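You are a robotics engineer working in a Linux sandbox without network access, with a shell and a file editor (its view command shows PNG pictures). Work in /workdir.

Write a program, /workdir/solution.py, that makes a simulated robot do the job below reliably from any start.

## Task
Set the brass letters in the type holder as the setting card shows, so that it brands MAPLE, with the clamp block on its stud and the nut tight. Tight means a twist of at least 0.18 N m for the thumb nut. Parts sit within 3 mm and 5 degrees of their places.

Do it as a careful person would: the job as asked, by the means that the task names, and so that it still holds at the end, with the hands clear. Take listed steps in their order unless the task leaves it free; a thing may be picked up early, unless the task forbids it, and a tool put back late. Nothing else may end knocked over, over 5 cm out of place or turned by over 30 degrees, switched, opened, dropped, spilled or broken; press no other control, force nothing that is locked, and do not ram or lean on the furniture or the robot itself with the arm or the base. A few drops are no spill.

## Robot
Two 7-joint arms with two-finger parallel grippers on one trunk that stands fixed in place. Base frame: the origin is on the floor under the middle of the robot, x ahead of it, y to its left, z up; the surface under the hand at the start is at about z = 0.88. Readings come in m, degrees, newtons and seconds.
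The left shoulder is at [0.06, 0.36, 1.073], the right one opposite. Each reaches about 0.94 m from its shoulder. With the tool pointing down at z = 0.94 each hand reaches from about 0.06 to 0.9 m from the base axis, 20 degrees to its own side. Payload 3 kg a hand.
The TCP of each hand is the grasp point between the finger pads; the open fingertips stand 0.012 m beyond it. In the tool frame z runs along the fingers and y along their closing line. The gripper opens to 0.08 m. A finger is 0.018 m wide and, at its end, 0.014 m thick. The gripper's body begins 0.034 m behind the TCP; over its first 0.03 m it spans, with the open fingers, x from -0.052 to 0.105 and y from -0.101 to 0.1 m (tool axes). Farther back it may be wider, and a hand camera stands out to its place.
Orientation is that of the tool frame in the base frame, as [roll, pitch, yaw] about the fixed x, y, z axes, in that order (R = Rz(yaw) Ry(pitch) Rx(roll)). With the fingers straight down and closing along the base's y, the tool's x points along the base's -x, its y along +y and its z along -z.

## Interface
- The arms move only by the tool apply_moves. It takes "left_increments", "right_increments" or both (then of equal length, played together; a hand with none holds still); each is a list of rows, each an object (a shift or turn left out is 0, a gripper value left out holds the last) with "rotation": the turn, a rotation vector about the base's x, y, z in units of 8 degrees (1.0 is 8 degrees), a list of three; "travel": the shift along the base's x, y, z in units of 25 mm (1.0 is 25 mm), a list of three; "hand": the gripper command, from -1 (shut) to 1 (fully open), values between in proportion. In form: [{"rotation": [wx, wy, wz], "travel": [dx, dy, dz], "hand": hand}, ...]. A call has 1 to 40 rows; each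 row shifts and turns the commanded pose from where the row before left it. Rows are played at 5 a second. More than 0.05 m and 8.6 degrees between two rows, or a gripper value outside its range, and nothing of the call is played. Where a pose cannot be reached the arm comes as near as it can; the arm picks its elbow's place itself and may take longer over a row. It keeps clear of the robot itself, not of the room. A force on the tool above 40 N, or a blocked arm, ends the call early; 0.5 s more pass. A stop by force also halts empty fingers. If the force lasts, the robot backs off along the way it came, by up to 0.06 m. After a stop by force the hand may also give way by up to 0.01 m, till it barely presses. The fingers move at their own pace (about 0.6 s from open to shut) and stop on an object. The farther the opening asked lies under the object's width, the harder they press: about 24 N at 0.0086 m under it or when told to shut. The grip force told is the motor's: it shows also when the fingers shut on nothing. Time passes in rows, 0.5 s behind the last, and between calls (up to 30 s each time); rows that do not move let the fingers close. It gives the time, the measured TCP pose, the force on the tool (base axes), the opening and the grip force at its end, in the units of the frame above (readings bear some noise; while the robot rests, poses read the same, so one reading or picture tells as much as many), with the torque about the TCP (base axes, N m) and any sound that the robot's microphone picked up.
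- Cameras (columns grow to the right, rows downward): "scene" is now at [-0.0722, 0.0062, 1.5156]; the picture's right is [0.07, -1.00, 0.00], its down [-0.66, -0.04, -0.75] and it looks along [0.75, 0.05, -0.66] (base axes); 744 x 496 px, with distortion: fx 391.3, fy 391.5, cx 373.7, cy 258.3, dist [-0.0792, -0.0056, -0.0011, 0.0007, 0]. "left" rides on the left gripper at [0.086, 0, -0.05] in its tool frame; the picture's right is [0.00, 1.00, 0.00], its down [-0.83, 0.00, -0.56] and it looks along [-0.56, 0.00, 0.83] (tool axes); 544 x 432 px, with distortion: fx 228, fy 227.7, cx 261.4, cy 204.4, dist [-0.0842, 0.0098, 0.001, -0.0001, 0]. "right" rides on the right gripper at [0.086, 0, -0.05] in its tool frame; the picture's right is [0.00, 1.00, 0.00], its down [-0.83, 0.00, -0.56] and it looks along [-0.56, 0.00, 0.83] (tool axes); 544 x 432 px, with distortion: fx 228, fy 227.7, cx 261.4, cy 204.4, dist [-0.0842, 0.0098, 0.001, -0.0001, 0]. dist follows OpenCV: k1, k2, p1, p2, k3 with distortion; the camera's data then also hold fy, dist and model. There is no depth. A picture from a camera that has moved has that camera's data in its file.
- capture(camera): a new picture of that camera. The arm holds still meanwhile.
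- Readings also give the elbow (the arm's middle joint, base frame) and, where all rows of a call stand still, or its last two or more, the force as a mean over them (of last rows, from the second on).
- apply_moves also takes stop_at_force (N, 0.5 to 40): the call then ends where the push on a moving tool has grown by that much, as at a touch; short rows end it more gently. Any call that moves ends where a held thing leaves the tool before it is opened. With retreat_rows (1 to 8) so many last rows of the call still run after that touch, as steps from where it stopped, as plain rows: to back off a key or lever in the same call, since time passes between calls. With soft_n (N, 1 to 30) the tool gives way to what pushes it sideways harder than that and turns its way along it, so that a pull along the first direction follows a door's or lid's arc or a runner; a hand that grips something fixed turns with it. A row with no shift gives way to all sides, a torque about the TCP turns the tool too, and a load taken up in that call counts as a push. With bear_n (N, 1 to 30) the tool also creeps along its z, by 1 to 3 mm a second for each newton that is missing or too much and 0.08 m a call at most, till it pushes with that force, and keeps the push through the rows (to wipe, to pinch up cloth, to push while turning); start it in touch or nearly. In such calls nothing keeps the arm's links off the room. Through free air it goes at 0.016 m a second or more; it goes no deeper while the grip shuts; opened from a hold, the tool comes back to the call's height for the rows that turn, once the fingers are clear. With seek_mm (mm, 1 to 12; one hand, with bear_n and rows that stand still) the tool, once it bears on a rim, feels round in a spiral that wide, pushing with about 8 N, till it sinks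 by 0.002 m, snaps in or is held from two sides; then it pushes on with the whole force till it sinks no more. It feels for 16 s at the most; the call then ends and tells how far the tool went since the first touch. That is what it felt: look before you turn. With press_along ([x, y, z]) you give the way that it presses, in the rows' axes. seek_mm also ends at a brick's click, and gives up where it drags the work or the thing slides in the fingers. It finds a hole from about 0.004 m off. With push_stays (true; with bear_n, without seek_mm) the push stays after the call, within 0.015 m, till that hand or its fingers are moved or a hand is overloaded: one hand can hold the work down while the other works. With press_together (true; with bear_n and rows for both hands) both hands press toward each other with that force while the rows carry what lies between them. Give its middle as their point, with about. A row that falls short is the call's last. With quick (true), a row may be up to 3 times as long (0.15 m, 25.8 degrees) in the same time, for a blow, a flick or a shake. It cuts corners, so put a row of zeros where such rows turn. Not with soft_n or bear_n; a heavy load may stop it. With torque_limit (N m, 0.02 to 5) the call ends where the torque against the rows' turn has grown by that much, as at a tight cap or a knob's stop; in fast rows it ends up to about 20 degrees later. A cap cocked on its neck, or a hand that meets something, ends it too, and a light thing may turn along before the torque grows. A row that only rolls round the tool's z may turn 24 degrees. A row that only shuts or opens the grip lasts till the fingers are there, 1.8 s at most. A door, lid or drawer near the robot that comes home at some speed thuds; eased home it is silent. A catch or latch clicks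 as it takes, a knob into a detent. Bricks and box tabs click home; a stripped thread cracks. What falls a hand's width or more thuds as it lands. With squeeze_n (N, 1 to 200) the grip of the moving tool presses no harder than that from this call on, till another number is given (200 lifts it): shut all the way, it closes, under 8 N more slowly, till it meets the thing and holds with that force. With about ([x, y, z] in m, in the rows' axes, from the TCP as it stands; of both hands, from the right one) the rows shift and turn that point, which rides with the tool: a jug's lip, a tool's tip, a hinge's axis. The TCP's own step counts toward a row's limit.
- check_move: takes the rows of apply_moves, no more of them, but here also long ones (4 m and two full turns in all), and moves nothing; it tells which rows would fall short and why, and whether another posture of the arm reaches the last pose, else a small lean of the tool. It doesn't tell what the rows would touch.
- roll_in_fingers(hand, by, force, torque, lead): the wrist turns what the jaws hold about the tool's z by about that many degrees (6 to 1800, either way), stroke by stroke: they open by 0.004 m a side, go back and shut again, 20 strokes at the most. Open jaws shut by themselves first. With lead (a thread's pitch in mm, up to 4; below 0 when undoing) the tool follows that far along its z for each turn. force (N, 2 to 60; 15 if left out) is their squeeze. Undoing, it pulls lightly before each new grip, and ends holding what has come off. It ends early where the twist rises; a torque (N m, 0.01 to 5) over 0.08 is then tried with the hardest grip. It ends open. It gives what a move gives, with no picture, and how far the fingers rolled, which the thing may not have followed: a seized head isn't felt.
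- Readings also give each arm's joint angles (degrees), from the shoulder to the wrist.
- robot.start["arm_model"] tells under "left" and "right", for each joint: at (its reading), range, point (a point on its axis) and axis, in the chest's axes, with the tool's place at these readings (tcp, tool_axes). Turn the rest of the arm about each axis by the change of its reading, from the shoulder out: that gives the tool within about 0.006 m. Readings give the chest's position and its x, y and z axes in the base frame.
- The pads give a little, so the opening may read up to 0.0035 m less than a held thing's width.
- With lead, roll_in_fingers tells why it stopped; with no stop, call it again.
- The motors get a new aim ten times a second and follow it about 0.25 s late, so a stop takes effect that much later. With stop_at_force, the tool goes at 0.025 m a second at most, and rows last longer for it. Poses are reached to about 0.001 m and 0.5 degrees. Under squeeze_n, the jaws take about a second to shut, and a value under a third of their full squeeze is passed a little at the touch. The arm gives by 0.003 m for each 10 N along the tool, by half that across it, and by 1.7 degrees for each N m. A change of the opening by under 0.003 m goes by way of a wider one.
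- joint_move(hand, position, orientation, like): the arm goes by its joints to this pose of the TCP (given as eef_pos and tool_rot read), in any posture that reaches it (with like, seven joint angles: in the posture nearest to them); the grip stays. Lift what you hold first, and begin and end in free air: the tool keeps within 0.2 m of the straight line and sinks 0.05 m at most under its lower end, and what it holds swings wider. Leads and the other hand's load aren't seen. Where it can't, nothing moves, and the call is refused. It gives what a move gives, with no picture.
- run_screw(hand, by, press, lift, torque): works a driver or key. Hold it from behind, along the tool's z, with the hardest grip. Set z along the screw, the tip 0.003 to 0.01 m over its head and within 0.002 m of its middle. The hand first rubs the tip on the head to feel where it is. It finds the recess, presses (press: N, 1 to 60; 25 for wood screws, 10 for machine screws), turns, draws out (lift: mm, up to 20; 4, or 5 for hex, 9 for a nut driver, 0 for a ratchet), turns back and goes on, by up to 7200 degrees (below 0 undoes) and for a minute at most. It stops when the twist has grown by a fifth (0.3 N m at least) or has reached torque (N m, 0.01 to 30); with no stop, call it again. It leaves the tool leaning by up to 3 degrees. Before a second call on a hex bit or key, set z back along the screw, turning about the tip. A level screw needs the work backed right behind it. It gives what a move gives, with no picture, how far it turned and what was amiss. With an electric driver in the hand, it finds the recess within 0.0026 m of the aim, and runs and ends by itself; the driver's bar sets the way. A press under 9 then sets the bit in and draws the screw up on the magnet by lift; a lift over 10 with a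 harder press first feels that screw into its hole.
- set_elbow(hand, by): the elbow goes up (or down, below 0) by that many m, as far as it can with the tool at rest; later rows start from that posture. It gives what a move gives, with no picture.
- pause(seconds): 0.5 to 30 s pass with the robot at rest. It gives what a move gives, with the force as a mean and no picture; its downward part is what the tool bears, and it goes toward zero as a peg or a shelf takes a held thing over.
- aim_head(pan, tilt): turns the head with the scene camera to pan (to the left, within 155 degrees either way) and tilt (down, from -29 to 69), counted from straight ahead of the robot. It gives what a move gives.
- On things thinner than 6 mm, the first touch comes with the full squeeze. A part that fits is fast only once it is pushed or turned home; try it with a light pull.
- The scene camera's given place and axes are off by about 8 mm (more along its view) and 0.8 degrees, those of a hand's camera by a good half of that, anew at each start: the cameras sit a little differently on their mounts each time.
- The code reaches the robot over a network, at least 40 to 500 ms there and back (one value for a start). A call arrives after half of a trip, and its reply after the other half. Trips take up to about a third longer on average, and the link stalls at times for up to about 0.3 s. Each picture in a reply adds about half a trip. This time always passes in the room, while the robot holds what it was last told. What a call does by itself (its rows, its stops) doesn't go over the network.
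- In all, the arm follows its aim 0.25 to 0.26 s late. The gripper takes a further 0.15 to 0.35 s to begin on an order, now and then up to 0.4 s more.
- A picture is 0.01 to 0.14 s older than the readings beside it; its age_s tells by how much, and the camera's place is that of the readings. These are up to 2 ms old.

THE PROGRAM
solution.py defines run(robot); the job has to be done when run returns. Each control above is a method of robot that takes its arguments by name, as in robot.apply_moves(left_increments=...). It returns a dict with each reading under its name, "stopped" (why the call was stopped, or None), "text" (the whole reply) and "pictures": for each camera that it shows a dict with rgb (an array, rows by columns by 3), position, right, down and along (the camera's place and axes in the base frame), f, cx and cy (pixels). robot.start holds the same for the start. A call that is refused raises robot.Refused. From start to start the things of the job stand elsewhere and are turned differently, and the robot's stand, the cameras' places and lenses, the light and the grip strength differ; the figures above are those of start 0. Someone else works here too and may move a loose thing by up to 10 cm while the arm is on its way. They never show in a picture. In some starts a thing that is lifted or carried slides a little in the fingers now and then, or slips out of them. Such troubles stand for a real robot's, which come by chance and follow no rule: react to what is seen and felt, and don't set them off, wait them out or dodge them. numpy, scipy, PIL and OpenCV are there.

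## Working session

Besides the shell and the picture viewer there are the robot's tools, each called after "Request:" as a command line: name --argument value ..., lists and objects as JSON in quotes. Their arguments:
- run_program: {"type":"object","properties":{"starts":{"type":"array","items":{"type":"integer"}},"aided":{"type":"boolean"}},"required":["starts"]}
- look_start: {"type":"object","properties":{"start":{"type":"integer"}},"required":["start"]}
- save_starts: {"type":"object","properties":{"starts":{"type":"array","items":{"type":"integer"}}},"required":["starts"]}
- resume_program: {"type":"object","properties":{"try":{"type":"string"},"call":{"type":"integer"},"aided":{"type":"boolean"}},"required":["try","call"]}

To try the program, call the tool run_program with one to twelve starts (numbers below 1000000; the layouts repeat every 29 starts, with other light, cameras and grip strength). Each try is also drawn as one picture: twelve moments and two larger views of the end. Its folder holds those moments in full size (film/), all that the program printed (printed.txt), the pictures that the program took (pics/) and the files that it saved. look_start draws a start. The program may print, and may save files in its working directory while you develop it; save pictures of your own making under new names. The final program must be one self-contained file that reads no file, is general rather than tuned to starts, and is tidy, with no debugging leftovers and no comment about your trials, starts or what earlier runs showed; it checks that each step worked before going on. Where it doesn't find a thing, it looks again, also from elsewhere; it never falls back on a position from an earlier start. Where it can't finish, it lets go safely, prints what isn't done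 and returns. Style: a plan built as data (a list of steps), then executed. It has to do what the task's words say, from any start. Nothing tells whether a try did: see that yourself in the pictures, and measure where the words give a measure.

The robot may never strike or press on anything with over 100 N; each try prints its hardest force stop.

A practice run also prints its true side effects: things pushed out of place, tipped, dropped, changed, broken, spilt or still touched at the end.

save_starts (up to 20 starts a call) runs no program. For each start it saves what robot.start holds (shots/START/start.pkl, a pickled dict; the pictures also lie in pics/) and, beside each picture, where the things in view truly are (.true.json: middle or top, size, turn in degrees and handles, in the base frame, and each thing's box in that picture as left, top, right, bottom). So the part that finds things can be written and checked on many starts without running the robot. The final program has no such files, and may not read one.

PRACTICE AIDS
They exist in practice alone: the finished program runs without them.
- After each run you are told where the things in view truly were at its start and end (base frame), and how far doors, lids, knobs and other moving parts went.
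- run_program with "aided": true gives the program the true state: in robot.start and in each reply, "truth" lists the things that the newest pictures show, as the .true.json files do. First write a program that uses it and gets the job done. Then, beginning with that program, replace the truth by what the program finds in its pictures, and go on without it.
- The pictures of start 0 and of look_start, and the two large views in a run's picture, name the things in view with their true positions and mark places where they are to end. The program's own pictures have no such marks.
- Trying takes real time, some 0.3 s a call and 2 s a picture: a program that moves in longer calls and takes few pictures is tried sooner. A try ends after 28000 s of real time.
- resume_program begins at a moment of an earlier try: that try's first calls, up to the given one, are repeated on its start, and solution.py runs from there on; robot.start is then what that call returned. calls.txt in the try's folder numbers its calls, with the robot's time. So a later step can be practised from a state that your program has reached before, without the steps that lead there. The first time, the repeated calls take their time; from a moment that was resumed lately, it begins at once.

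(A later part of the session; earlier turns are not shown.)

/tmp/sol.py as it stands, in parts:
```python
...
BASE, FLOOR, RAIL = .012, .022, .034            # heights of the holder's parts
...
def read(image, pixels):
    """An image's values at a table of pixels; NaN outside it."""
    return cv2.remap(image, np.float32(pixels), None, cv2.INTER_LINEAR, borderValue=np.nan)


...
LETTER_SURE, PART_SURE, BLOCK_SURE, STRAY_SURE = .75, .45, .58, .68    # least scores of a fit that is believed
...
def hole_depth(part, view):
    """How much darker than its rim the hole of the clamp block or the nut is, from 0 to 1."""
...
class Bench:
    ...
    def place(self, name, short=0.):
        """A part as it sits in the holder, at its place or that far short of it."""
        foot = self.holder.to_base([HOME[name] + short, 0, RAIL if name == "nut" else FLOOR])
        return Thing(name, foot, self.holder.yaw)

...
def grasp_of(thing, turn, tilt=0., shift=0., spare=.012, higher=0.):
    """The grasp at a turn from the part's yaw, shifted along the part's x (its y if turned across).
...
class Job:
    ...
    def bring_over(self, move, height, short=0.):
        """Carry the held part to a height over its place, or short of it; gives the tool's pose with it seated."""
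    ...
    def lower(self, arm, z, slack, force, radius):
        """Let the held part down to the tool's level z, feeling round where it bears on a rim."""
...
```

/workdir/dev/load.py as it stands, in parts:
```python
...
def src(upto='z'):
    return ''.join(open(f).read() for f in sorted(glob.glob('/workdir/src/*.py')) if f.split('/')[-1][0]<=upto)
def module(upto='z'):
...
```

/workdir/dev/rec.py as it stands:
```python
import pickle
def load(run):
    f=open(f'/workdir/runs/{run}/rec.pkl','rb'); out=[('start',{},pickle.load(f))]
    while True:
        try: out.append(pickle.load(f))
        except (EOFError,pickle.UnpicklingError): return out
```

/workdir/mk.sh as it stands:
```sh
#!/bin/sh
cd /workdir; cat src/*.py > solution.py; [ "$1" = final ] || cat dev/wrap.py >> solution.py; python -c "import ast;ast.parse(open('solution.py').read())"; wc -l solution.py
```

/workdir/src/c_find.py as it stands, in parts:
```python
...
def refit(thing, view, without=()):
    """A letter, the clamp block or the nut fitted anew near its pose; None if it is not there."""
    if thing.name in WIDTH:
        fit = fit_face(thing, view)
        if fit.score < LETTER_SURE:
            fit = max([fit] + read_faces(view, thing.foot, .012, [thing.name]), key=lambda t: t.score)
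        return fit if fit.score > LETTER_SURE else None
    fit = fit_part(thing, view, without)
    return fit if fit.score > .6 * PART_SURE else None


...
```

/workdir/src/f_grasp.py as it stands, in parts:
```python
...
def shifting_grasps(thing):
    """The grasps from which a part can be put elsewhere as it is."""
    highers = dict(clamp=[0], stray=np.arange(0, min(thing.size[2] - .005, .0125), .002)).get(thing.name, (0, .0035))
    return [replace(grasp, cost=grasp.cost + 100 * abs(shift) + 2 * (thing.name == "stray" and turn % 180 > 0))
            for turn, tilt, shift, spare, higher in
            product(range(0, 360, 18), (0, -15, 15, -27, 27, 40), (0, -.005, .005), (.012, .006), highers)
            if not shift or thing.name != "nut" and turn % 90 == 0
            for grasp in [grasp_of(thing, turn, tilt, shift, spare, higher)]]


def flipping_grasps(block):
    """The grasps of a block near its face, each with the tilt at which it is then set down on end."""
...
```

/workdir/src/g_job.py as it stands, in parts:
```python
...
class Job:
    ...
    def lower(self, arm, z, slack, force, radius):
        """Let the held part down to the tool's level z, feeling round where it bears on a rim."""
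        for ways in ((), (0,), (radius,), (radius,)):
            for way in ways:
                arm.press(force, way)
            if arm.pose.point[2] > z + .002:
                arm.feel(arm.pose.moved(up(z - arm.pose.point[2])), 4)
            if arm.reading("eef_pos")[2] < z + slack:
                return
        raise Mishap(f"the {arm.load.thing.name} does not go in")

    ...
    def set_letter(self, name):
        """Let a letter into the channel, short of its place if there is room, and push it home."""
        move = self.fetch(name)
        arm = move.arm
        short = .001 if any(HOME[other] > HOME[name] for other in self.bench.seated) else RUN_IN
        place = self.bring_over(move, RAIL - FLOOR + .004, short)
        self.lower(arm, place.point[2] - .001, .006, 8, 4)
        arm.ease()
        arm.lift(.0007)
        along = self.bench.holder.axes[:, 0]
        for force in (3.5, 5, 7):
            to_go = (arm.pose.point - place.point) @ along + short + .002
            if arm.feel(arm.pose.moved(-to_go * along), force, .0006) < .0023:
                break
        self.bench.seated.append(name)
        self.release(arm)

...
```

```bash
cd /workdir; python - <<'E'
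import cv2,numpy as np
P='runs/033_start23/pics/'
ims=[cv2.imread(P+n+'_right.png') for n in ('051','056','067','094','098','103')]
for i,n in zip(ims,('051','056','067','094','098','103')): cv2.putText(i,n,(5,20),0,.7,(0,0,255),2)
cv2.imwrite('v/a.png',np.vstack([np.hstack(ims[:3]),np.hstack(ims[3:])]))
E
```

```text
(no output)
```

View /workdir/v/a.png

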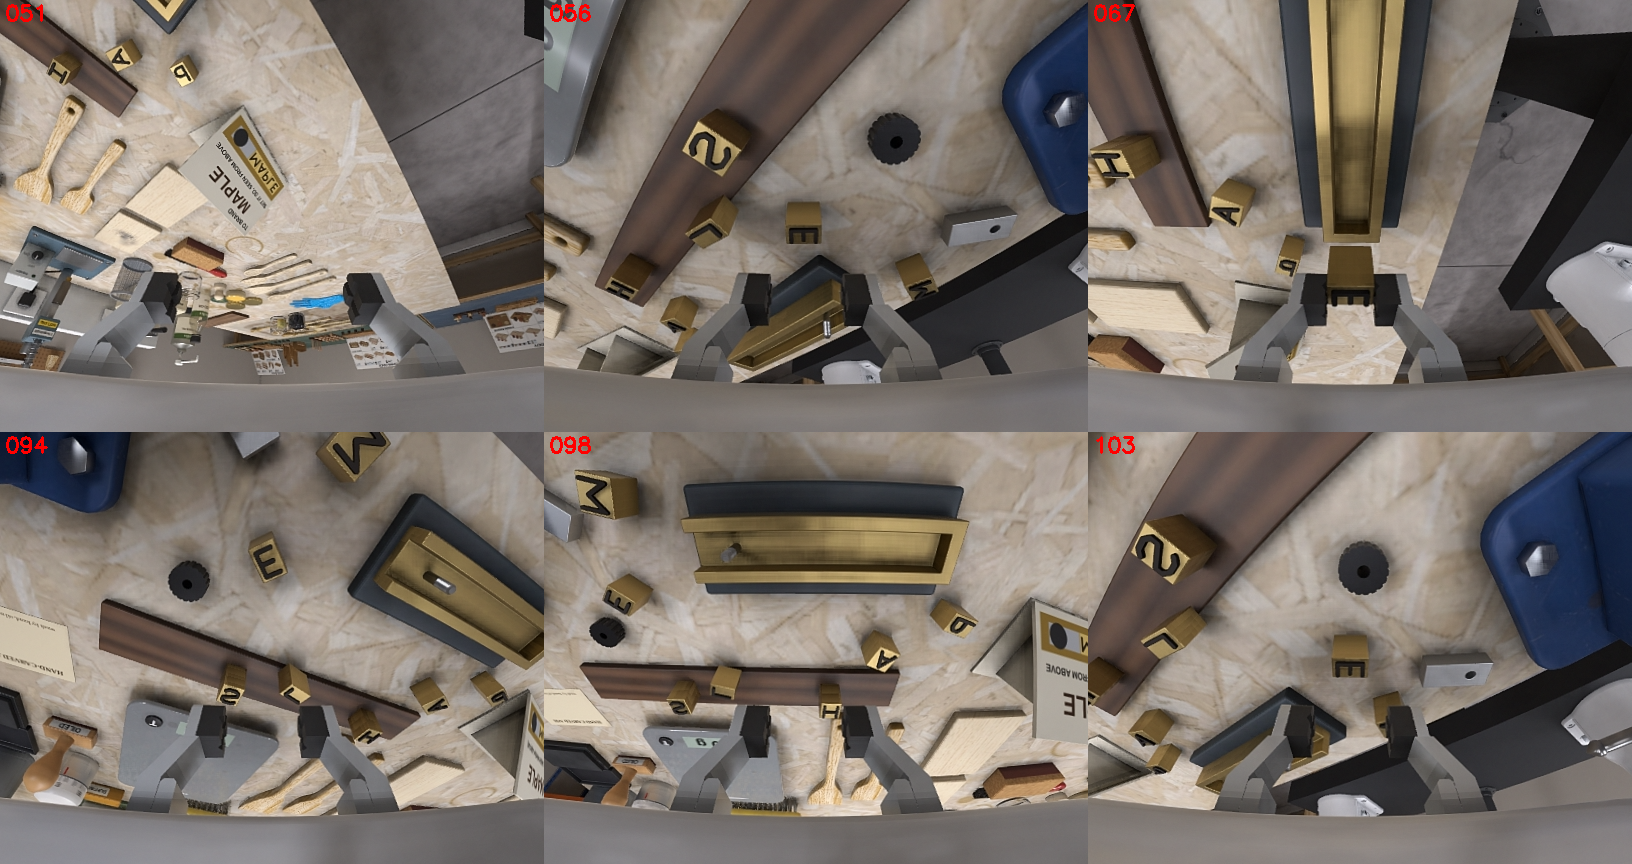

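```bash
cd /workdir; grep -h "HELD" runs/0[23]*/trace.txt | awk '{print}' | python -c "
import sys,re,numpy as np
A=[(l.split()[3],np.array(l[l.index('[')+1:l.index(']')].split(),float),l.split()[-1]) for l in sys.stdin]
print(len(A)); 
for n,d,t in sorted(A,key=lambda a:-abs(a[1]).max())[:30]: print(n,d,t)"
python - <<'E'
import sys; sys.path.insert(0,'/workdir/dev')
import rec,cv2,numpy as np
R=rec.load('034_start23'); a=R[54][2]['pictures']['right']['rgb'][...,::-1]
ims=[cv2.imread('/workdir/runs/033_start23/pics/067_right.png'),a,cv2.imread('/workdir/runs/033_start23/pics/114_right.png')]
cv2.imwrite('/workdir/v/a.png',np.hstack([cv2.resize(i[210:350,200:330],None,fx=4,fy=4,interpolation=cv2.INTER_CUBIC) for i in ims]))
E
```

```text
343
E [ 0.  -0.4  3.4] 5
E [-0.3  0.3  3.2] 1
L [-0.3  0.7  2.9] 4
A [0.3 0.  2.9] 1
L [-0.5 -0.1  2.8] 2
P [0.2 0.6 2.7] 1
P [ 0.6 -0.1  2.7] 0
A [-0.1 -0.2  2.7] 2
L [-0.3 -0.3  2.5] 0
clamp [-0.6 -0.8  2.1] 176
A [-0.8  0.1  1.8] 0
clamp [-0.2  0.1  1.7] 3
E [-0.3  0.5  1.7] 0
P [0.  0.  1.6] 0
nut [0.1 0.6 1.6] 0
P [-0.6 -0.3  1.6] 1
P [-0.3 -0.1  1.5] 0
E [-1.4  0.5  0.6] 1
L [-1.4 -0.3 -0.5] 0
M [-1.4 -0.3 -0.3] 0
M [-1.3  0.2  0.5] 0
E [ 1.3  0.1 -0.2] 0
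clamp [-0.8  0.1  1.3] 4
E [-1.3  0.4  0.8] 0
E [-1.3 -0.4 -0.1] 0
E [-1.3  0.2 -0.2] 0
L [-0.9 -0.3  1.3] 0
clamp [-1.2 -0.2  0.1] 0
A [-1.1  0.4 -0.2] 0
L [-1.1  0.1  0. ] 0
```

View /workdir/v/a.png

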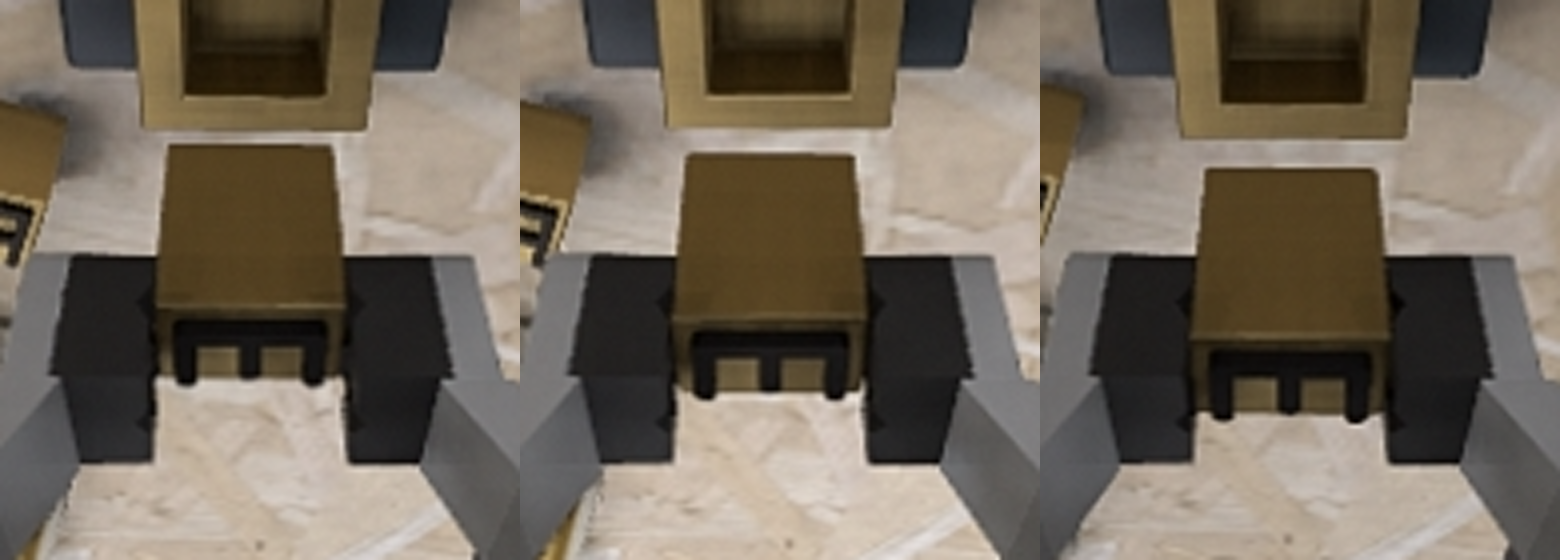

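```bash
cd /workdir; cat /tmp/ed.py; python - <<'E'
import sys; sys.path.insert(0,'/tmp')
from ed import *
import glob
def rep(old,new):
    fs=[f for f in glob.glob('/workdir/src/*.py') if old in open(f).read()]
    assert len(fs)==1,(old,fs); s=open(fs[0]).read(); assert s.count(old)==1; open(fs[0],'w').write(s.replace(old,new))
rep("""    return fit if fit.score > .6 * PART_SURE else None""",
    """    return fit if fit.score > .07 and hole_depth(fit, view) > .25 else None     # shade dulls its colour, not its hole""")
rep('''    """The grasps from which a part can be put elsewhere as it is."""''',
    '''    """The grasps from which a part can be put elsewhere as it is.  Askew at its ends, a long one would jam."""''')
rep("""            for grasp in [grasp_of(thing, turn, tilt, shift, spare, higher)]]


def flipping""","""            for grasp in [grasp_of(thing, turn, tilt, shift, spare, higher)] if grasp.width < .035 or turn % 90 == 0]


def flipping""")
rep("""        place = self.bring_over(move, RAIL - FLOOR + .004, short)
        self.lower(arm, place.point[2] - .001, .006, 8, 4)""",
"""        place = self.bring_over(move, RAIL - FLOOR + .006, short)
        self.lower(arm, place.point[2] - .001, .009, 8, 4)""")
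rep('''        """Let the held part down to the tool's level z, feeling round where it bears on a rim."""''',
'''        """Let the held part down to the tool's level z, feeling round where it bears on a rim.
        The slack allows for a part that has slid in the fingers."""''')
E
./mk.sh; awk 'length>120' src/*.py
```

```text
def sub(f,a,b):
    p='/workdir/src/'+f; s=open(p).read(); assert s.count(a)==1,(f,s.count(a),a[:60]); open(p,'w').write(s.replace(a,b))
def cut(f,a,z,b):
    """replace from marker a up to (not including) marker z"""
    p='/workdir/src/'+f; s=open(p).read(); assert s.count(a)==1,(f,s.count(a),a[:60]); i=s.index(a); j=s.index(z,i+len(a)) if z else len(s); open(p,'w').write(s[:i]+b+s[j:])
2077 solution.py
```

Request:
run_program --starts '[20,24,401,402,403,404,405,406,407,408,409,410]' --aided true

```text
start 20: the program ran to its end; ended at 1218 s after 623 calls; force stops 0; side effects: none; picture: runs/035_start20/film.png
truly, at the start (base frame, m): letter e type middle [0.567, 0.123, 0.893], turned 176.0 degrees; letter l type middle [0.441, 0.101, 0.893], turned -23.0 degrees; letter p type middle [0.68, -0.014, 0.891], turned 76.0 degrees; letter a type middle [0.628, 0.113, 0.901], turned 143.0 degrees; letter m type middle [0.662, 0.221, 0.897], turned -151.0 degrees; clamp block middle [0.459, -0.061, 0.886], turned 149.0 degrees; thumb nut middle [0.547, -0.06, 0.887], turned -123.0 degrees; setting card middle [0.511, 0.324, 0.922], turned -112.0 degrees; pasteboard care card middle [0.705, -0.2, 0.88], turned -86.0 degrees; vice jaw middle [0.44, -0.2, 0.95], slid to 0.0 (shut 0.0, open 0.08); bench scale tare button middle [0.734, -0.055, 0.899], slid to -0.0 (shut 0.0, open 0.002); rubber stamp middle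 [0.83, -0.15, 0.919], turned -90.0 degrees; letter h type middle [0.623, 0.174, 0.901], turned -90.0 degrees; ink pad middle [0.824, -0.265, 0.887], turned -90.0 degrees; bare ash butter board middle [0.765, 0.345, 0.886], turned 0.0 degrees; letter s type middle [0.63, 0.03, 0.901], turned -86.0 degrees
truly, at the end (base frame, m): letter e type middle [0.505, 0.186, 0.915], turned -90.0 degrees; letter l type middle [0.506, 0.17, 0.915], turned -90.0 degrees; letter p type middle [0.506, 0.154, 0.915], turned -90.0 degrees; letter a type middle [0.506, 0.136, 0.915], turned -90.0 degrees; letter m type middle [0.506, 0.114, 0.915], turned -90.0 degrees; clamp block middle [0.506, 0.077, 0.908], turned -90.0 degrees; thumb nut middle [0.506, 0.068, 0.921], turned -84.0 degrees; setting card middle [0.511, 0.324, 0.922], turned -112.0 degrees
truly, parts that move: vice jaw slides from 0 (shut) to 80 (open) mm: 0 at the start, 0 to 0 on the way, 0 at the end; bench scale tare button slides from 0 (shut) to 2 (open) mm: -0 at the start, -0 to -0 on the way, -0 at the end; dial turns from 0 (shut) to 355 (open) degrees: 0 at the start, 0 to 0 on the way, 0 at the end; vice screw bar turns from 0 (shut) to 200 (open) degrees: 0 at the start, 0 to 0 on the way, 0 at the end; ink pad lid turns from 0 (shut) to 180 (open) degrees: 180 at the start, 180 to 180 on the way, 180 at the end; abrasives drawer slides from 0 (shut) to 330 (open) mm: 0 at the start, 0 to 0 on the way, 0 at the end; wax drawer slides from 0 (shut) to 330 (open) mm: 0 at the start, 0 to 0 on the way, 0 at the end
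Hitch: the E is not where it was.
Done.
nut yaw 27 84 !18 !18 !8 7 6 !6
last seen E[1,-1,0] L[1,0,0] P[1,0,0] A[0,0,0] M[1,0,0] clamp[1,0,0] nut[0,0,0]
calls 623 clock 1218 cpu 182

start 24: the program ran to its end; ended at 985 s after 506 calls; force stops 0; side effects: none; picture: runs/035_start24/film.png
truly, at the start (base frame, m): letter e type middle [0.522, -0.012, 0.893], turned 94.0 degrees; letter l type middle [0.619, -0.104, 0.893], turned -77.0 degrees; letter p type middle [0.584, -0.196, 0.901], turned 154.0 degrees; letter a type middle [0.571, -0.074, 0.901], turned -98.0 degrees; letter m type middle [0.386, -0.123, 0.893], turned 10.0 degrees; clamp block middle [0.463, -0.219, 0.886], turned -4.0 degrees; thumb nut middle [0.463, -0.151, 0.887], turned -1.0 degrees; letter h type middle [0.57, 0.031, 0.901], turned -92.0 degrees; setting card middle [0.512, 0.216, 0.922], turned -97.0 degrees; vice jaw middle [0.39, -0.35, 0.95], slid to 0.0 (shut 0.0, open 0.08); type holder middle [0.455, -0.03, 0.903], turned -90.0 degrees; type board middle [0.57, -0.065, 0.884], turned -90.0 degrees; letter s type middle [0.57, -0.113, 0.901], turned -88.0 degrees; bare ash butter board middle [0.715, 0.195, 0.886], turned 0.0 degrees; pasteboard care card middle [0.655, -0.35, 0.88], turned -86.0 degrees; bench scale tare button middle [0.684, -0.205, 0.899], slid to -0.0 (shut 0.0, open 0.002)
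truly, at the end (base frame, m): letter e type middle [0.455, 0.035, 0.915], turned -92.0 degrees; letter l type middle [0.454, 0.019, 0.915], turned -92.0 degrees; letter p type middle [0.454, 0.003, 0.915], turned -92.0 degrees; letter a type middle [0.454, -0.015, 0.915], turned -92.0 degrees; letter m type middle [0.453, -0.037, 0.915], turned -92.0 degrees; clamp block middle [0.452, -0.073, 0.908], turned -92.0 degrees; thumb nut middle [0.451, -0.083, 0.921], turned 5.0 degrees; vice jaw middle [0.39, -0.35, 0.95], slid to 0.0 (shut 0.0, open 0.08); vice screw bar middle [0.315, -0.35, 0.926], turned to 0.0 degrees (shut 0.0, open 200.0)
truly, parts that move: vice jaw slides from 0 (shut) to 80 (open) mm: 0 at the start, 0 to 0 on the way, 0 at the end; bench scale tare button slides from 0 (shut) to 2 (open) mm: -0 at the start, -0 to -0 on the way, -0 at the end; vice screw bar turns from 0 (shut) to 200 (open) degrees: 0 at the start, 0 to 0 on the way, 0 at the end; wax drawer slides from 0 (shut) to 330 (open) mm: 0 at the start, 0 to 0 on the way, 0 at the end; abrasives drawer slides from 0 (shut) to 330 (open) mm: 0 at the start, 0 to 0 on the way, 0 at the end; dial turns from 0 (shut) to 355 (open) degrees: 0 at the start, 0 to 0 on the way, 0 at the end
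Hitch: the clamp does not go in.
Done.
nut yaw 27 176 !111 !111 !100 !98 !97 !97
last seen E[0,0,0] L[1,-1,0] P[1,0,0] A[0,1,0] M[1,0,0] clamp[0,1,0] nut[1,0,0]
calls 506 clock 985 cpu 95

start 401: the program ran to its end; ended at 1132 s after 492 calls; force stops 1, the hardest at 40 N; side effects: none; picture: runs/035_start401/film.png
truly, at the start (base frame, m): letter e type middle [0.522, -0.012, 0.893], turned 94.0 degrees; letter l type middle [0.619, -0.104, 0.893], turned -77.0 degrees; letter p type middle [0.584, -0.196, 0.901], turned 154.0 degrees; letter a type middle [0.571, -0.074, 0.901], turned -98.0 degrees; letter m type middle [0.386, -0.123, 0.893], turned 10.0 degrees; clamp block middle [0.463, -0.219, 0.886], turned -4.0 degrees; thumb nut middle [0.463, -0.151, 0.887], turned -1.0 degrees; vice jaw middle [0.389, -0.35, 0.95], slid to 0.0 (shut 0.0, open 0.08); vice screw bar middle [0.315, -0.35, 0.926], turned to 0.0 degrees (shut 0.0, open 200.0); pasteboard care card middle [0.655, -0.35, 0.88], turned -86.0 degrees; setting card middle [0.512, 0.216, 0.922], turned -97.0 degrees; letter h type middle [0.57, 0.031, 0.901], turned -92.0 degrees; bench scale tare button middle [0.684, -0.205, 0.899], slid to -0.0 (shut 0.0, open 0.002); letter s type middle [0.57, -0.113, 0.901], turned -88.0 degrees; bare ash butter board middle [0.715, 0.195, 0.886], turned 0.0 degrees; rubber stamp middle [0.78, -0.3, 0.919], turned -90.0 degrees
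truly, at the end (base frame, m): letter e type middle [0.455, 0.037, 0.915], turned -91.0 degrees; letter l type middle [0.455, 0.021, 0.915], turned -91.0 degrees; letter p type middle [0.455, 0.005, 0.915], turned -91.0 degrees; letter a type middle [0.455, -0.013, 0.915], turned -91.0 degrees; letter m type middle [0.454, -0.035, 0.915], turned -91.0 degrees; clamp block middle [0.454, -0.071, 0.908], turned -91.0 degrees; thumb nut middle [0.454, -0.081, 0.921], turned -18.0 degrees; vice jaw middle [0.389, -0.35, 0.95], slid to 0.0 (shut 0.0, open 0.08); vice screw bar middle [0.315, -0.35, 0.926], turned to 0.0 degrees (shut 0.0, open 200.0)
truly, parts that move: vice jaw slides from 0 (shut) to 80 (open) mm: 0 at the start, 0 to 0 on the way, 0 at the end; vice screw bar turns from 0 (shut) to 200 (open) degrees: 0 at the start, 0 to 0 on the way, 0 at the end; bench scale tare button slides from 0 (shut) to 2 (open) mm: -0 at the start, -0 to -0 on the way, -0 at the end; wax drawer slides from 0 (shut) to 330 (open) mm: 0 at the start, 0 to 0 on the way, 0 at the end; abrasives drawer slides from 0 (shut) to 330 (open) mm: 0 at the start, 0 to 0 on the way, 0 at the end; dial turns from 0 (shut) to 355 (open) degrees: 0 at the start, 0 to 0 on the way, 0 at the end
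Hitch: the L has left the fingers.
Hitch: the clamp has left the fingers.
Hitch: the right arm stopped: stopped in row 1 (right hand): the held thing left the tool; the commanded pose is now the measured one.
Done.
nut yaw 27 154 !86 !84 !77 !75 !73 !73
last seen E[0,0,0] L[1,0,0] P[1,0,0] A[0,1,0] M[1,0,0] clamp[0,1,0] nut[0,1,0]
calls 492 clock 1131 cpu 119

start 402: the program ran to its end; ended at 920 s after 510 calls; force stops 0; side effects: none; picture: runs/035_start402/film.png
truly, at the start (base frame, m): letter e type middle [0.697, 0.235, 0.901], turned -19.0 degrees; letter l type middle [0.539, -0.052, 0.893], turned -126.0 degrees; letter p type middle [0.669, 0.113, 0.893], turned -79.0 degrees; letter a type middle [0.628, -0.072, 0.893], turned 47.0 degrees; letter m type middle [0.768, 0.221, 0.893], turned 21.0 degrees; clamp block middle [0.571, 0.003, 0.886], turned -9.0 degrees; thumb nut middle [0.537, 0.1, 0.887], turned -91.0 degrees; vice jaw middle [0.54, -0.2, 0.95], slid to 0.0 (shut 0.0, open 0.08); letter s type middle [0.72, 0.037, 0.901], turned -88.0 degrees; setting card middle [0.68, 0.374, 0.922], turned -76.0 degrees; vice screw bar middle [0.465, -0.2, 0.926], turned to 0.0 degrees (shut 0.0, open 200.0); type holder middle [0.605, 0.12, 0.903], turned -90.0 degrees; type board middle [0.72, 0.085, 0.884], turned -90.0 degrees; bench scale tare button middle [0.834, -0.055, 0.899], slid to -0.0 (shut 0.0, open 0.002); letter h type middle [0.72, 0.181, 0.901], turned -92.0 degrees; pasteboard care card middle [0.805, -0.2, 0.88], turned -86.0 degrees
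truly, at the end (base frame, m): letter e type middle [0.605, 0.185, 0.915], turned -90.0 degrees; letter l type middle [0.606, 0.169, 0.915], turned -90.0 degrees; letter p type middle [0.606, 0.153, 0.915], turned -90.0 degrees; letter a type middle [0.606, 0.135, 0.915], turned -90.0 degrees; letter m type middle [0.606, 0.113, 0.915], turned -90.0 degrees; clamp block middle [0.607, 0.077, 0.908], turned -89.0 degrees; thumb nut middle [0.607, 0.067, 0.921], turned -159.0 degrees
truly, parts that move: vice jaw slides from 0 (shut) to 80 (open) mm: 0 at the start, 0 to 0 on the way, 0 at the end; vice screw bar turns from 0 (shut) to 200 (open) degrees: 0 at the start, 0 to 0 on the way, 0 at the end; bench scale tare button slides from 0 (shut) to 2 (open) mm: -0 at the start, -0 to -0 on the way, -0 at the end; wax drawer slides from 0 (shut) to 330 (open) mm: 0 at the start, 0 to 0 on the way, 0 at the end; abrasives drawer slides from 0 (shut) to 330 (open) mm: 0 at the start, 0 to 0 on the way, 0 at the end
Done.
nut yaw 27 11 !-56 !-57 !-65 !-70 !-70 !-70
last seen E[0,0,0] L[1,1,0] P[1,1,0] A[1,0,0] M[1,0,0] clamp[0,0,0] nut[1,0,0]
calls 510 clock 920 cpu 105

start 403: the program ran to its end; ended at 1038 s after 477 calls; force stops 0; side effects: none; picture: runs/035_start403/film.png
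truly, at the start (base frame, m): letter e type middle [0.709, 0.028, 0.893], turned 34.0 degrees; letter l type middle [0.687, -0.066, 0.901], turned 106.0 degrees; letter p type middle [0.655, 0.087, 0.901], turned -170.0 degrees; letter a type middle [0.595, -0.148, 0.893], turned -9.0 degrees; letter m type middle [0.719, -0.108, 0.893], turned -92.0 degrees; clamp block middle [0.589, -0.206, 0.886], turned 4.0 degrees; thumb nut middle [0.515, -0.16, 0.887], turned -39.0 degrees; setting card middle [0.614, 0.215, 0.922], turned -109.0 degrees; vice jaw middle [0.49, -0.35, 0.95], slid to 0.0 (shut 0.0, open 0.08); vice screw bar middle [0.415, -0.35, 0.926], turned to 0.0 degrees (shut 0.0, open 200.0); type holder middle [0.555, -0.03, 0.903], turned -90.0 degrees; letter h type middle [0.67, 0.031, 0.901], turned -92.0 degrees; type board middle [0.67, -0.065, 0.884], turned -90.0 degrees; letter s type middle [0.67, -0.113, 0.901], turned -88.0 degrees; bare ash butter board middle [0.815, 0.195, 0.886], turned 0.0 degrees; bench scale tare button middle [0.784, -0.205, 0.899], slid to -0.0 (shut 0.0, open 0.002)
truly, at the end (base frame, m): letter e type middle [0.555, 0.034, 0.915], turned -91.0 degrees; letter l type middle [0.555, 0.018, 0.915], turned -91.0 degrees; letter p type middle [0.554, 0.002, 0.915], turned -91.0 degrees; letter a type middle [0.554, -0.016, 0.915], turned -91.0 degrees; letter m type middle [0.553, -0.038, 0.915], turned -91.0 degrees; clamp block middle [0.552, -0.074, 0.908], turned -91.0 degrees; thumb nut middle [0.552, -0.084, 0.921], turned 38.0 degrees; vice screw bar middle [0.415, -0.35, 0.926], turned to 0.0 degrees (shut 0.0, open 200.0); vice jaw middle [0.49, -0.35, 0.95], slid to 0.0 (shut 0.0, open 0.08)
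truly, parts that move: vice jaw slides from 0 (shut) to 80 (open) mm: 0 at the start, 0 to 0 on the way, 0 at the end; vice screw bar turns from 0 (shut) to 200 (open) degrees: 0 at the start, 0 to 0 on the way, 0 at the end; bench scale tare button slides from 0 (shut) to 2 (open) mm: -0 at the start, -0 to -0 on the way, -0 at the end; wax drawer slides from 0 (shut) to 330 (open) mm: 0 at the start, 0 to 0 on the way, 0 at the end; abrasives drawer slides from 0 (shut) to 330 (open) mm: 0 at the start, 0 to 0 on the way, 0 at the end
Hitch: the clamp is not where it was.
Done.
nut yaw 27 212 !140 !139 !132 130 129 !129
last seen E[0,1,0] L[1,1,0] P[1,0,0] A[0,1,0] M[1,0,0] clamp[0,0,0] nut[1,0,0]
calls 477 clock 1037 cpu 108

start 404: the program ran to its end; ended at 1263 s after 572 calls; force stops 0; side effects: none; picture: runs/035_start404/film.png
truly, at the start (base frame, m): letter e type middle [0.571, 0.176, 0.893], turned 178.0 degrees; letter l type middle [0.576, 0.0, 0.893], turned 149.0 degrees; letter p type middle [0.5, 0.229, 0.893], turned 104.0 degrees; letter a type middle [0.494, -0.118, 0.893], turned -29.0 degrees; letter m type middle [0.588, 0.094, 0.896], turned 67.0 degrees; clamp block middle [0.566, -0.059, 0.886], turned 65.0 degrees; thumb nut middle [0.437, 0.032, 0.887], turned 35.0 degrees; vice jaw middle [0.44, -0.25, 0.95], slid to 0.0 (shut 0.0, open 0.08); setting card middle [0.598, 0.317, 0.922], turned -86.0 degrees; letter s type middle [0.632, -0.015, 0.901], turned -87.0 degrees; vice screw bar middle [0.365, -0.25, 0.926], turned to 0.0 degrees (shut 0.0, open 200.0); bench scale tare button middle [0.734, -0.105, 0.899], slid to -0.0 (shut 0.0, open 0.002); type holder middle [0.505, 0.07, 0.903], turned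 -90.0 degrees; type board middle [0.632, 0.033, 0.884], turned -89.0 degrees; pasteboard care card middle [0.705, -0.25, 0.88], turned -86.0 degrees; letter h type middle [0.631, 0.129, 0.901], turned -91.0 degrees
truly, at the end (base frame, m): letter e type middle [0.506, 0.136, 0.915], turned -90.0 degrees; letter l type middle [0.506, 0.121, 0.915], turned -90.0 degrees; letter p type middle [0.506, 0.105, 0.915], turned -90.0 degrees; letter a type middle [0.506, 0.086, 0.915], turned -90.0 degrees; letter m type middle [0.507, 0.065, 0.915], turned -90.0 degrees; clamp block middle [0.507, 0.029, 0.908], turned -90.0 degrees; thumb nut middle [0.507, 0.018, 0.921], turned -32.0 degrees; vice screw bar middle [0.365, -0.25, 0.926], turned to 0.0 degrees (shut 0.0, open 200.0); vice jaw middle [0.44, -0.25, 0.95], slid to 0.0 (shut 0.0, open 0.08)
truly, parts that move: vice jaw slides from 0 (shut) to 80 (open) mm: 0 at the start, 0 to 0 on the way, 0 at the end; vice screw bar turns from 0 (shut) to 200 (open) degrees: 0 at the start, 0 to 0 on the way, 0 at the end; bench scale tare button slides from 0 (shut) to 2 (open) mm: -0 at the start, -0 to -0 on the way, -0 at the end; abrasives drawer slides from 0 (shut) to 330 (open) mm: 0 at the start, 0 to 0 on the way, 0 at the end; wax drawer slides from 0 (shut) to 330 (open) mm: 0 at the start, 0 to 0 on the way, 0 at the end
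Hitch: the L does not sit right.
Hitch: the P has left the fingers.
Hitch: the M is not where it was.
Done.
nut yaw 27 136 !66 !61 !58 !58 !58 !58
last seen E[0,-1,0] L[0,-1,0] P[0,-1,0] A[0,-1,0] M[0,0,0] clamp[-1,0,0] nut[0,0,0]
calls 572 clock 1262 cpu 155

start 405: the program ran to its end; ended at 824 s after 461 calls; force stops 0; side effects: none; picture: runs/035_start405/film.png
truly, at the start (base frame, m): letter e type middle [0.565, -0.005, 0.893], turned -177.0 degrees; letter l type middle [0.662, -0.08, 0.893], turned 162.0 degrees; letter p type middle [0.62, 0.129, 0.901], turned -87.0 degrees; letter a type middle [0.502, 0.148, 0.893], turned 132.0 degrees; letter m type middle [0.564, 0.132, 0.893], turned 14.0 degrees; clamp block middle [0.501, -0.149, 0.886], turned -91.0 degrees; thumb nut middle [0.56, -0.136, 0.887], turned 111.0 degrees; setting card middle [0.601, 0.252, 0.922], turned -93.0 degrees; vice jaw middle [0.44, -0.3, 0.95], slid to 0.0 (shut 0.0, open 0.08); letter s type middle [0.62, -0.063, 0.901], turned -88.0 degrees; bench scale tare button middle [0.734, -0.155, 0.899], slid to -0.0 (shut 0.0, open 0.002); vice screw bar middle [0.365, -0.3, 0.926], turned to 0.0 degrees (shut 0.0, open 200.0); pasteboard care card middle [0.705, -0.3, 0.88], turned -86.0 degrees; letter h type middle [0.62, 0.081, 0.901], turned -92.0 degrees; type board middle [0.62, -0.015, 0.884], turned -90.0 degrees; type holder middle [0.505, 0.02, 0.903], turned -90.0 degrees
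truly, at the end (base frame, m): letter e type middle [0.506, 0.086, 0.915], turned -90.0 degrees; letter l type middle [0.506, 0.07, 0.915], turned -90.0 degrees; letter p type middle [0.506, 0.054, 0.915], turned -90.0 degrees; letter a type middle [0.506, 0.036, 0.915], turned -90.0 degrees; letter m type middle [0.506, 0.014, 0.915], turned -90.0 degrees; clamp block middle [0.506, -0.022, 0.908], turned -89.0 degrees; thumb nut middle [0.506, -0.032, 0.921], turned 80.0 degrees; vice screw bar middle [0.365, -0.3, 0.926], turned to 0.0 degrees (shut 0.0, open 200.0); vice jaw middle [0.44, -0.3, 0.95], slid to 0.0 (shut 0.0, open 0.08)
truly, parts that move: vice jaw slides from 0 (shut) to 80 (open) mm: 0 at the start, 0 to 0 on the way, 0 at the end; bench scale tare button slides from 0 (shut) to 2 (open) mm: -0 at the start, -0 to -0 on the way, -0 at the end; vice screw bar turns from 0 (shut) to 200 (open) degrees: 0 at the start, 0 to 0 on the way, 0 at the end; wax drawer slides from 0 (shut) to 330 (open) mm: 0 at the start, 0 to 0 on the way, 0 at the end; abrasives drawer slides from 0 (shut) to 330 (open) mm: 0 at the start, 0 to 0 on the way, 0 at the end
Hitch: the E is not where it was.
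held 76 E [-0.9 -0.   3.2] tilt 1
held 105 L [-0.1 -0.1  2.1] tilt 1
Done.
nut yaw 27 251 !177 !178 !172 !171 !170 !170
last seen E[1,0,0] L[1,0,0] P[1,0,0] A[0,0,0] M[1,0,0] clamp[0,0,0] nut[1,0,0]
calls 461 clock 824 cpu 86

start 406: the program ran to its end; ended at 969 s after 477 calls; force stops 0; side effects: none; picture: runs/035_start406/film.png
truly, at the start (base frame, m): letter e type middle [0.761, 0.023, 0.893], turned -90.0 degrees; letter l type middle [0.759, -0.18, 0.893], turned 84.0 degrees; letter p type middle [0.634, 0.138, 0.893], turned -88.0 degrees; letter a type middle [0.537, 0.038, 0.893], turned -76.0 degrees; letter m type middle [0.765, 0.183, 0.893], turned -175.0 degrees; clamp block middle [0.583, -0.17, 0.886], turned -134.0 degrees; thumb nut middle [0.57, -0.104, 0.887], turned 133.0 degrees; setting card middle [0.666, 0.266, 0.922], turned -79.0 degrees; vice jaw middle [0.54, -0.3, 0.95], slid to 0.0 (shut 0.0, open 0.08); vice screw bar middle [0.465, -0.3, 0.926], turned to 0.0 degrees (shut 0.0, open 200.0); type holder middle [0.605, 0.02, 0.903], turned -90.0 degrees; letter s type middle [0.72, -0.063, 0.901], turned -88.0 degrees; type board middle [0.72, -0.015, 0.884], turned -90.0 degrees; letter h type middle [0.72, 0.081, 0.901], turned -92.0 degrees; bare ash butter board middle [0.865, 0.245, 0.886], turned 0.0 degrees; bench scale tare button middle [0.834, -0.155, 0.899], slid to -0.0 (shut 0.0, open 0.002)
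truly, at the end (base frame, m): letter e type middle [0.606, 0.086, 0.915], turned -90.0 degrees; letter l type middle [0.606, 0.07, 0.915], turned -90.0 degrees; letter p type middle [0.606, 0.054, 0.915], turned -90.0 degrees; letter a type middle [0.606, 0.036, 0.915], turned -90.0 degrees; letter m type middle [0.606, 0.014, 0.915], turned -90.0 degrees; clamp block middle [0.606, -0.022, 0.908], turned -90.0 degrees; thumb nut middle [0.606, -0.032, 0.921], turned 119.0 degrees; vice screw bar middle [0.465, -0.3, 0.926], turned to 0.0 degrees (shut 0.0, open 200.0); vice jaw middle [0.54, -0.3, 0.95], slid to 0.0 (shut 0.0, open 0.08)
truly, parts that move: vice jaw slides from 0 (shut) to 80 (open) mm: 0 at the start, 0 to 0 on the way, 0 at the end; vice screw bar turns from 0 (shut) to 200 (open) degrees: 0 at the start, 0 to 0 on the way, 0 at the end; bench scale tare button slides from 0 (shut) to 2 (open) mm: -0 at the start, -0 to -0 on the way, -0 at the end; wax drawer slides from 0 (shut) to 330 (open) mm: 0 at the start, 0 to 0 on the way, 0 at the end; abrasives drawer slides from 0 (shut) to 330 (open) mm: 0 at the start, 0 to 0 on the way, 0 at the end
Hitch: the M has left the fingers.
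Hitch: the left arm stopped: stopped in row 1 (left hand): the held thing left the tool; the commanded pose is now the measured one.
Hitch: the M has left the fingers.
Done.
nut yaw 27 -68 !224 !216 !209 !209 !209 !209
last seen E[1,0,0] L[1,0,0] P[1,0,0] A[0,0,0] M[1,0,0] clamp[0,0,0] nut[1,0,0]
calls 477 clock 969 cpu 109

start 407: the program ran to its end; ended at 985 s after 436 calls; force stops 0; side effects: none; picture: runs/035_start407/film.png
truly, at the start (base frame, m): letter e type middle [0.646, -0.201, 0.893], turned 91.0 degrees; letter l type middle [0.597, -0.236, 0.893], turned 90.0 degrees; letter p type middle [0.701, -0.063, 0.901], turned -130.0 degrees; letter a type middle [0.655, -0.277, 0.893], turned -26.0 degrees; letter m type middle [0.672, -0.115, 0.893], turned -45.0 degrees; clamp block middle [0.539, -0.083, 0.886], turned 76.0 degrees; thumb nut middle [0.54, -0.18, 0.887], turned -84.0 degrees; vice jaw middle [0.539, -0.4, 0.95], slid to 0.0 (shut 0.0, open 0.08); vice screw bar middle [0.465, -0.4, 0.926], turned to 0.0 degrees (shut 0.0, open 200.0); setting card middle [0.698, 0.168, 0.922], turned -70.0 degrees; type holder middle [0.605, -0.08, 0.903], turned -90.0 degrees; letter s type middle [0.72, -0.163, 0.901], turned -88.0 degrees; letter h type middle [0.72, -0.019, 0.901], turned -92.0 degrees; type board middle [0.72, -0.115, 0.884], turned -90.0 degrees; pasteboard care card middle [0.805, -0.4, 0.88], turned -86.0 degrees; bare ash butter board middle [0.865, 0.145, 0.886], turned 0.0 degrees
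truly, at the end (base frame, m): letter e type middle [0.605, -0.015, 0.915], turned -91.0 degrees; letter l type middle [0.605, -0.031, 0.915], turned -91.0 degrees; letter p type middle [0.605, -0.047, 0.915], turned -91.0 degrees; letter a type middle [0.604, -0.065, 0.915], turned -91.0 degrees; letter m type middle [0.604, -0.087, 0.915], turned -91.0 degrees; clamp block middle [0.603, -0.123, 0.908], turned -91.0 degrees; thumb nut middle [0.603, -0.133, 0.921], turned -48.0 degrees; vice screw bar middle [0.465, -0.4, 0.926], turned to 0.0 degrees (shut 0.0, open 200.0); vice jaw middle [0.539, -0.4, 0.95], slid to 0.0 (shut 0.0, open 0.08)
truly, parts that move: vice jaw slides from 0 (shut) to 80 (open) mm: 0 at the start, 0 to 0 on the way, 0 at the end; vice screw bar turns from 0 (shut) to 200 (open) degrees: 0 at the start, 0 to 0 on the way, 0 at the end; bench scale tare button slides from 0 (shut) to 2 (open) mm: -0 at the start, -0 to -0 on the way, -0 at the end; wax drawer slides from 0 (shut) to 330 (open) mm: 0 at the start, 0 to 0 on the way, 0 at the end; abrasives drawer slides from 0 (shut) to 330 (open) mm: 0 at the start, 0 to 0 on the way, 0 at the end
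Done.
nut yaw 27 124 !58 !56 !51 !48 !47 !43
last seen E[0,0,0] L[1,0,0] P[1,0,0] A[1,0,0] M[1,0,0] clamp[0,0,0] nut[1,0,0]
calls 436 clock 985 cpu 87

start 408: the program ran to its end; ended at 901 s after 465 calls; force stops 0; side effects: none; picture: runs/035_start408/film.png
truly, at the start (base frame, m): letter e type middle [0.723, -0.14, 0.891], turned -100.0 degrees; letter l type middle [0.485, -0.169, 0.893], turned -138.0 degrees; letter p type middle [0.619, -0.011, 0.893], turned 25.0 degrees; letter a type middle [0.546, -0.204, 0.893], turned 46.0 degrees; letter m type middle [0.579, 0.035, 0.893], turned -162.0 degrees; clamp block middle [0.54, -0.267, 0.886], turned 137.0 degrees; thumb nut middle [0.599, -0.259, 0.887], turned -141.0 degrees; setting card middle [0.602, 0.161, 0.922], turned -89.0 degrees; vice jaw middle [0.49, -0.4, 0.95], slid to 0.0 (shut 0.0, open 0.08); vice screw bar middle [0.415, -0.4, 0.926], turned to 0.0 degrees (shut 0.0, open 200.0); letter h type middle [0.67, -0.019, 0.901], turned -92.0 degrees; pasteboard care card middle [0.755, -0.4, 0.88], turned -86.0 degrees; type holder middle [0.555, -0.08, 0.903], turned -90.0 degrees; bare ash butter board middle [0.815, 0.145, 0.886], turned 0.0 degrees; letter s type middle [0.67, -0.163, 0.901], turned -88.0 degrees; bench scale tare button middle [0.784, -0.255, 0.899], slid to -0.0 (shut 0.0, open 0.002)
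truly, at the end (base frame, m): letter e type middle [0.555, -0.015, 0.915], turned -91.0 degrees; letter l type middle [0.555, -0.031, 0.915], turned -91.0 degrees; letter p type middle [0.554, -0.047, 0.915], turned -91.0 degrees; letter a type middle [0.555, -0.065, 0.915], turned -91.0 degrees; letter m type middle [0.554, -0.087, 0.915], turned -91.0 degrees; clamp block middle [0.554, -0.123, 0.908], turned -91.0 degrees; thumb nut middle [0.553, -0.133, 0.921], turned 72.0 degrees; vice screw bar middle [0.415, -0.4, 0.926], turned to 0.0 degrees (shut 0.0, open 200.0); vice jaw middle [0.49, -0.4, 0.95], slid to 0.0 (shut 0.0, open 0.08)
truly, parts that move: vice jaw slides from 0 (shut) to 80 (open) mm: 0 at the start, 0 to 0 on the way, 0 at the end; vice screw bar turns from 0 (shut) to 200 (open) degrees: 0 at the start, 0 to 0 on the way, 0 at the end; bench scale tare button slides from 0 (shut) to 2 (open) mm: -0 at the start, -0 to -0 on the way, -0 at the end; wax drawer slides from 0 (shut) to 330 (open) mm: 0 at the start, 0 to 0 on the way, 0 at the end; abrasives drawer slides from 0 (shut) to 330 (open) mm: 0 at the start, 0 to 0 on the way, 0 at the end; dial turns from 0 (shut) to 355 (open) degrees: 0 at the start, 0 to 0 on the way, 0 at the end
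Done.
nut yaw 27 243 !177 !174 !170 !169 !165 !163
last seen E[0,0,0] L[1,0,0] P[1,-1,0] A[0,1,0] M[1,0,0] clamp[0,1,0] nut[1,0,0]
calls 465 clock 901 cpu 92

start 409: the program ran to its end; ended at 1246 s after 676 calls; force stops 0; side effects: none; picture: runs/035_start409/film.png
truly, at the start (base frame, m): letter e type middle [0.67, 0.007, 0.893], turned 141.0 degrees; letter l type middle [0.768, -0.172, 0.893], turned 47.0 degrees; letter p type middle [0.601, 0.172, 0.893], turned -137.0 degrees; letter a type middle [0.736, 0.028, 0.901], turned -115.0 degrees; letter m type middle [0.669, 0.136, 0.893], turned 57.0 degrees; clamp block middle [0.558, -0.156, 0.886], turned 96.0 degrees; thumb nut middle [0.642, -0.097, 0.887], turned -1.0 degrees; vice jaw middle [0.54, -0.3, 0.95], slid to 0.0 (shut 0.0, open 0.08); vice screw bar middle [0.465, -0.3, 0.926], turned to 0.0 degrees (shut 0.0, open 200.0); setting card middle [0.698, 0.245, 0.922], turned -92.0 degrees; type holder middle [0.605, 0.02, 0.903], turned -90.0 degrees; letter s type middle [0.72, -0.063, 0.901], turned -88.0 degrees; type board middle [0.72, -0.015, 0.884], turned -90.0 degrees; pasteboard care card middle [0.805, -0.3, 0.88], turned -86.0 degrees; letter h type middle [0.72, 0.081, 0.901], turned -92.0 degrees; bench scale tare button middle [0.834, -0.155, 0.899], slid to -0.0 (shut 0.0, open 0.002)
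truly, at the end (base frame, m): letter e type middle [0.605, 0.085, 0.915], turned -91.0 degrees; letter l type middle [0.605, 0.07, 0.915], turned -91.0 degrees; letter p type middle [0.605, 0.054, 0.915], turned -91.0 degrees; letter a type middle [0.605, 0.035, 0.915], turned -91.0 degrees; letter m type middle [0.604, 0.014, 0.915], turned -91.0 degrees; clamp block middle [0.604, -0.022, 0.908], turned -91.0 degrees; thumb nut middle [0.604, -0.033, 0.921], turned -23.0 degrees; vice screw bar middle [0.465, -0.3, 0.926], turned to 0.0 degrees (shut 0.0, open 200.0); vice jaw middle [0.54, -0.3, 0.95], slid to 0.0 (shut 0.0, open 0.08)
truly, parts that move: vice jaw slides from 0 (shut) to 80 (open) mm: 0 at the start, 0 to 0 on the way, 0 at the end; vice screw bar turns from 0 (shut) to 200 (open) degrees: 0 at the start, 0 to 0 on the way, 0 at the end; bench scale tare button slides from 0 (shut) to 2 (open) mm: -0 at the start, -0 to -0 on the way, -0 at the end; wax drawer slides from 0 (shut) to 330 (open) mm: 0 at the start, 0 to 0 on the way, 0 at the end; abrasives drawer slides from 0 (shut) to 330 (open) mm: 0 at the start, 0 to 0 on the way, 0 at the end; dial turns from 0 (shut) to 355 (open) degrees: 0 at the start, 0 to 0 on the way, 0 at the end
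Hitch: the L has left the fingers.
Hitch: the block has left the fingers.
Hitch: the L has left the fingers.
held 368 A [-0.5  0.1  3.3] tilt 1
Done.
nut yaw 27 153 !81 !78 !70 !69 !69 68
last seen E[1,-1,0] L[0,-1,0] P[0,-1,0] A[1,0,0] M[0,-1,0] clamp[-1,0,0] nut[1,0,0]
calls 676 clock 1246 cpu 180

start 410: the program ran to its end; ended at 1893 s after 806 calls; force stops 0; side effects: none; picture: runs/035_start410/film.png
truly, at the start (base frame, m): letter e type middle [0.825, -0.031, 0.891], turned -93.0 degrees; letter l type middle [0.811, 0.209, 0.893], turned 95.0 degrees; letter p type middle [0.82, 0.13, 0.893], turned 62.0 degrees; letter a type middle [0.613, -0.108, 0.893], turned 129.0 degrees; letter m type middle [0.711, -0.044, 0.891], turned 178.0 degrees; clamp block middle [0.673, -0.164, 0.886], turned 178.0 degrees; thumb nut middle [0.717, 0.018, 0.887], turned 1.0 degrees; vice jaw middle [0.59, -0.3, 0.95], slid to 0.0 (shut 0.0, open 0.08); setting card middle [0.674, 0.245, 0.922], turned -88.0 degrees; vice screw bar middle [0.515, -0.3, 0.926], turned to 0.0 degrees (shut 0.0, open 200.0); letter h type middle [0.77, 0.081, 0.901], turned -92.0 degrees; letter s type middle [0.77, -0.063, 0.901], turned -88.0 degrees; type holder middle [0.655, 0.02, 0.903], turned -90.0 degrees; pasteboard care card middle [0.855, -0.3, 0.88], turned -86.0 degrees; bench scale tare button middle [0.884, -0.155, 0.899], slid to -0.0 (shut 0.0, open 0.002); type board middle [0.77, -0.015, 0.884], turned -90.0 degrees
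truly, at the end (base frame, m): letter e type middle [0.655, 0.085, 0.915], turned -91.0 degrees; letter l type middle [0.655, 0.069, 0.915], turned -91.0 degrees; letter p type middle [0.655, 0.053, 0.915], turned -91.0 degrees; letter a type middle [0.654, 0.035, 0.915], turned -91.0 degrees; letter m type middle [0.654, 0.013, 0.915], turned -91.0 degrees; clamp block middle [0.654, -0.023, 0.908], turned -91.0 degrees; thumb nut middle [0.653, -0.033, 0.921], turned -51.0 degrees; vice screw bar middle [0.515, -0.3, 0.926], turned to 0.0 degrees (shut 0.0, open 200.0)
truly, parts that move: vice jaw slides from 0 (shut) to 80 (open) mm: 0 at the start, 0 to 0 on the way, 0 at the end; vice screw bar turns from 0 (shut) to 200 (open) degrees: 0 at the start, 0 to 0 on the way, 0 at the end; bench scale tare button slides from 0 (shut) to 2 (open) mm: -0 at the start, -0 to -0 on the way, -0 at the end; abrasives drawer slides from 0 (shut) to 330 (open) mm: 0 at the start, 0 to 0 on the way, 0 at the end; wax drawer slides from 0 (shut) to 330 (open) mm: 0 at the start, 0 to 0 on the way, 0 at the end
Hitch: the block is not where it was.
Hitch: the E is not where it was.
Hitch: the E is not where it was.
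Hitch: the E is not where it was.
Hitch: the E is not where it was.
Hitch: the E is not where it was.
Done.
nut yaw 27 124 !51 !50 !42 !42 40 40
last seen E[0,0,0] L[1,0,0] P[1,0,0] A[1,0,0] M[1,0,0] clamp[0,1,0] nut[1,0,0]
calls 806 clock 1892 cpu 247
```

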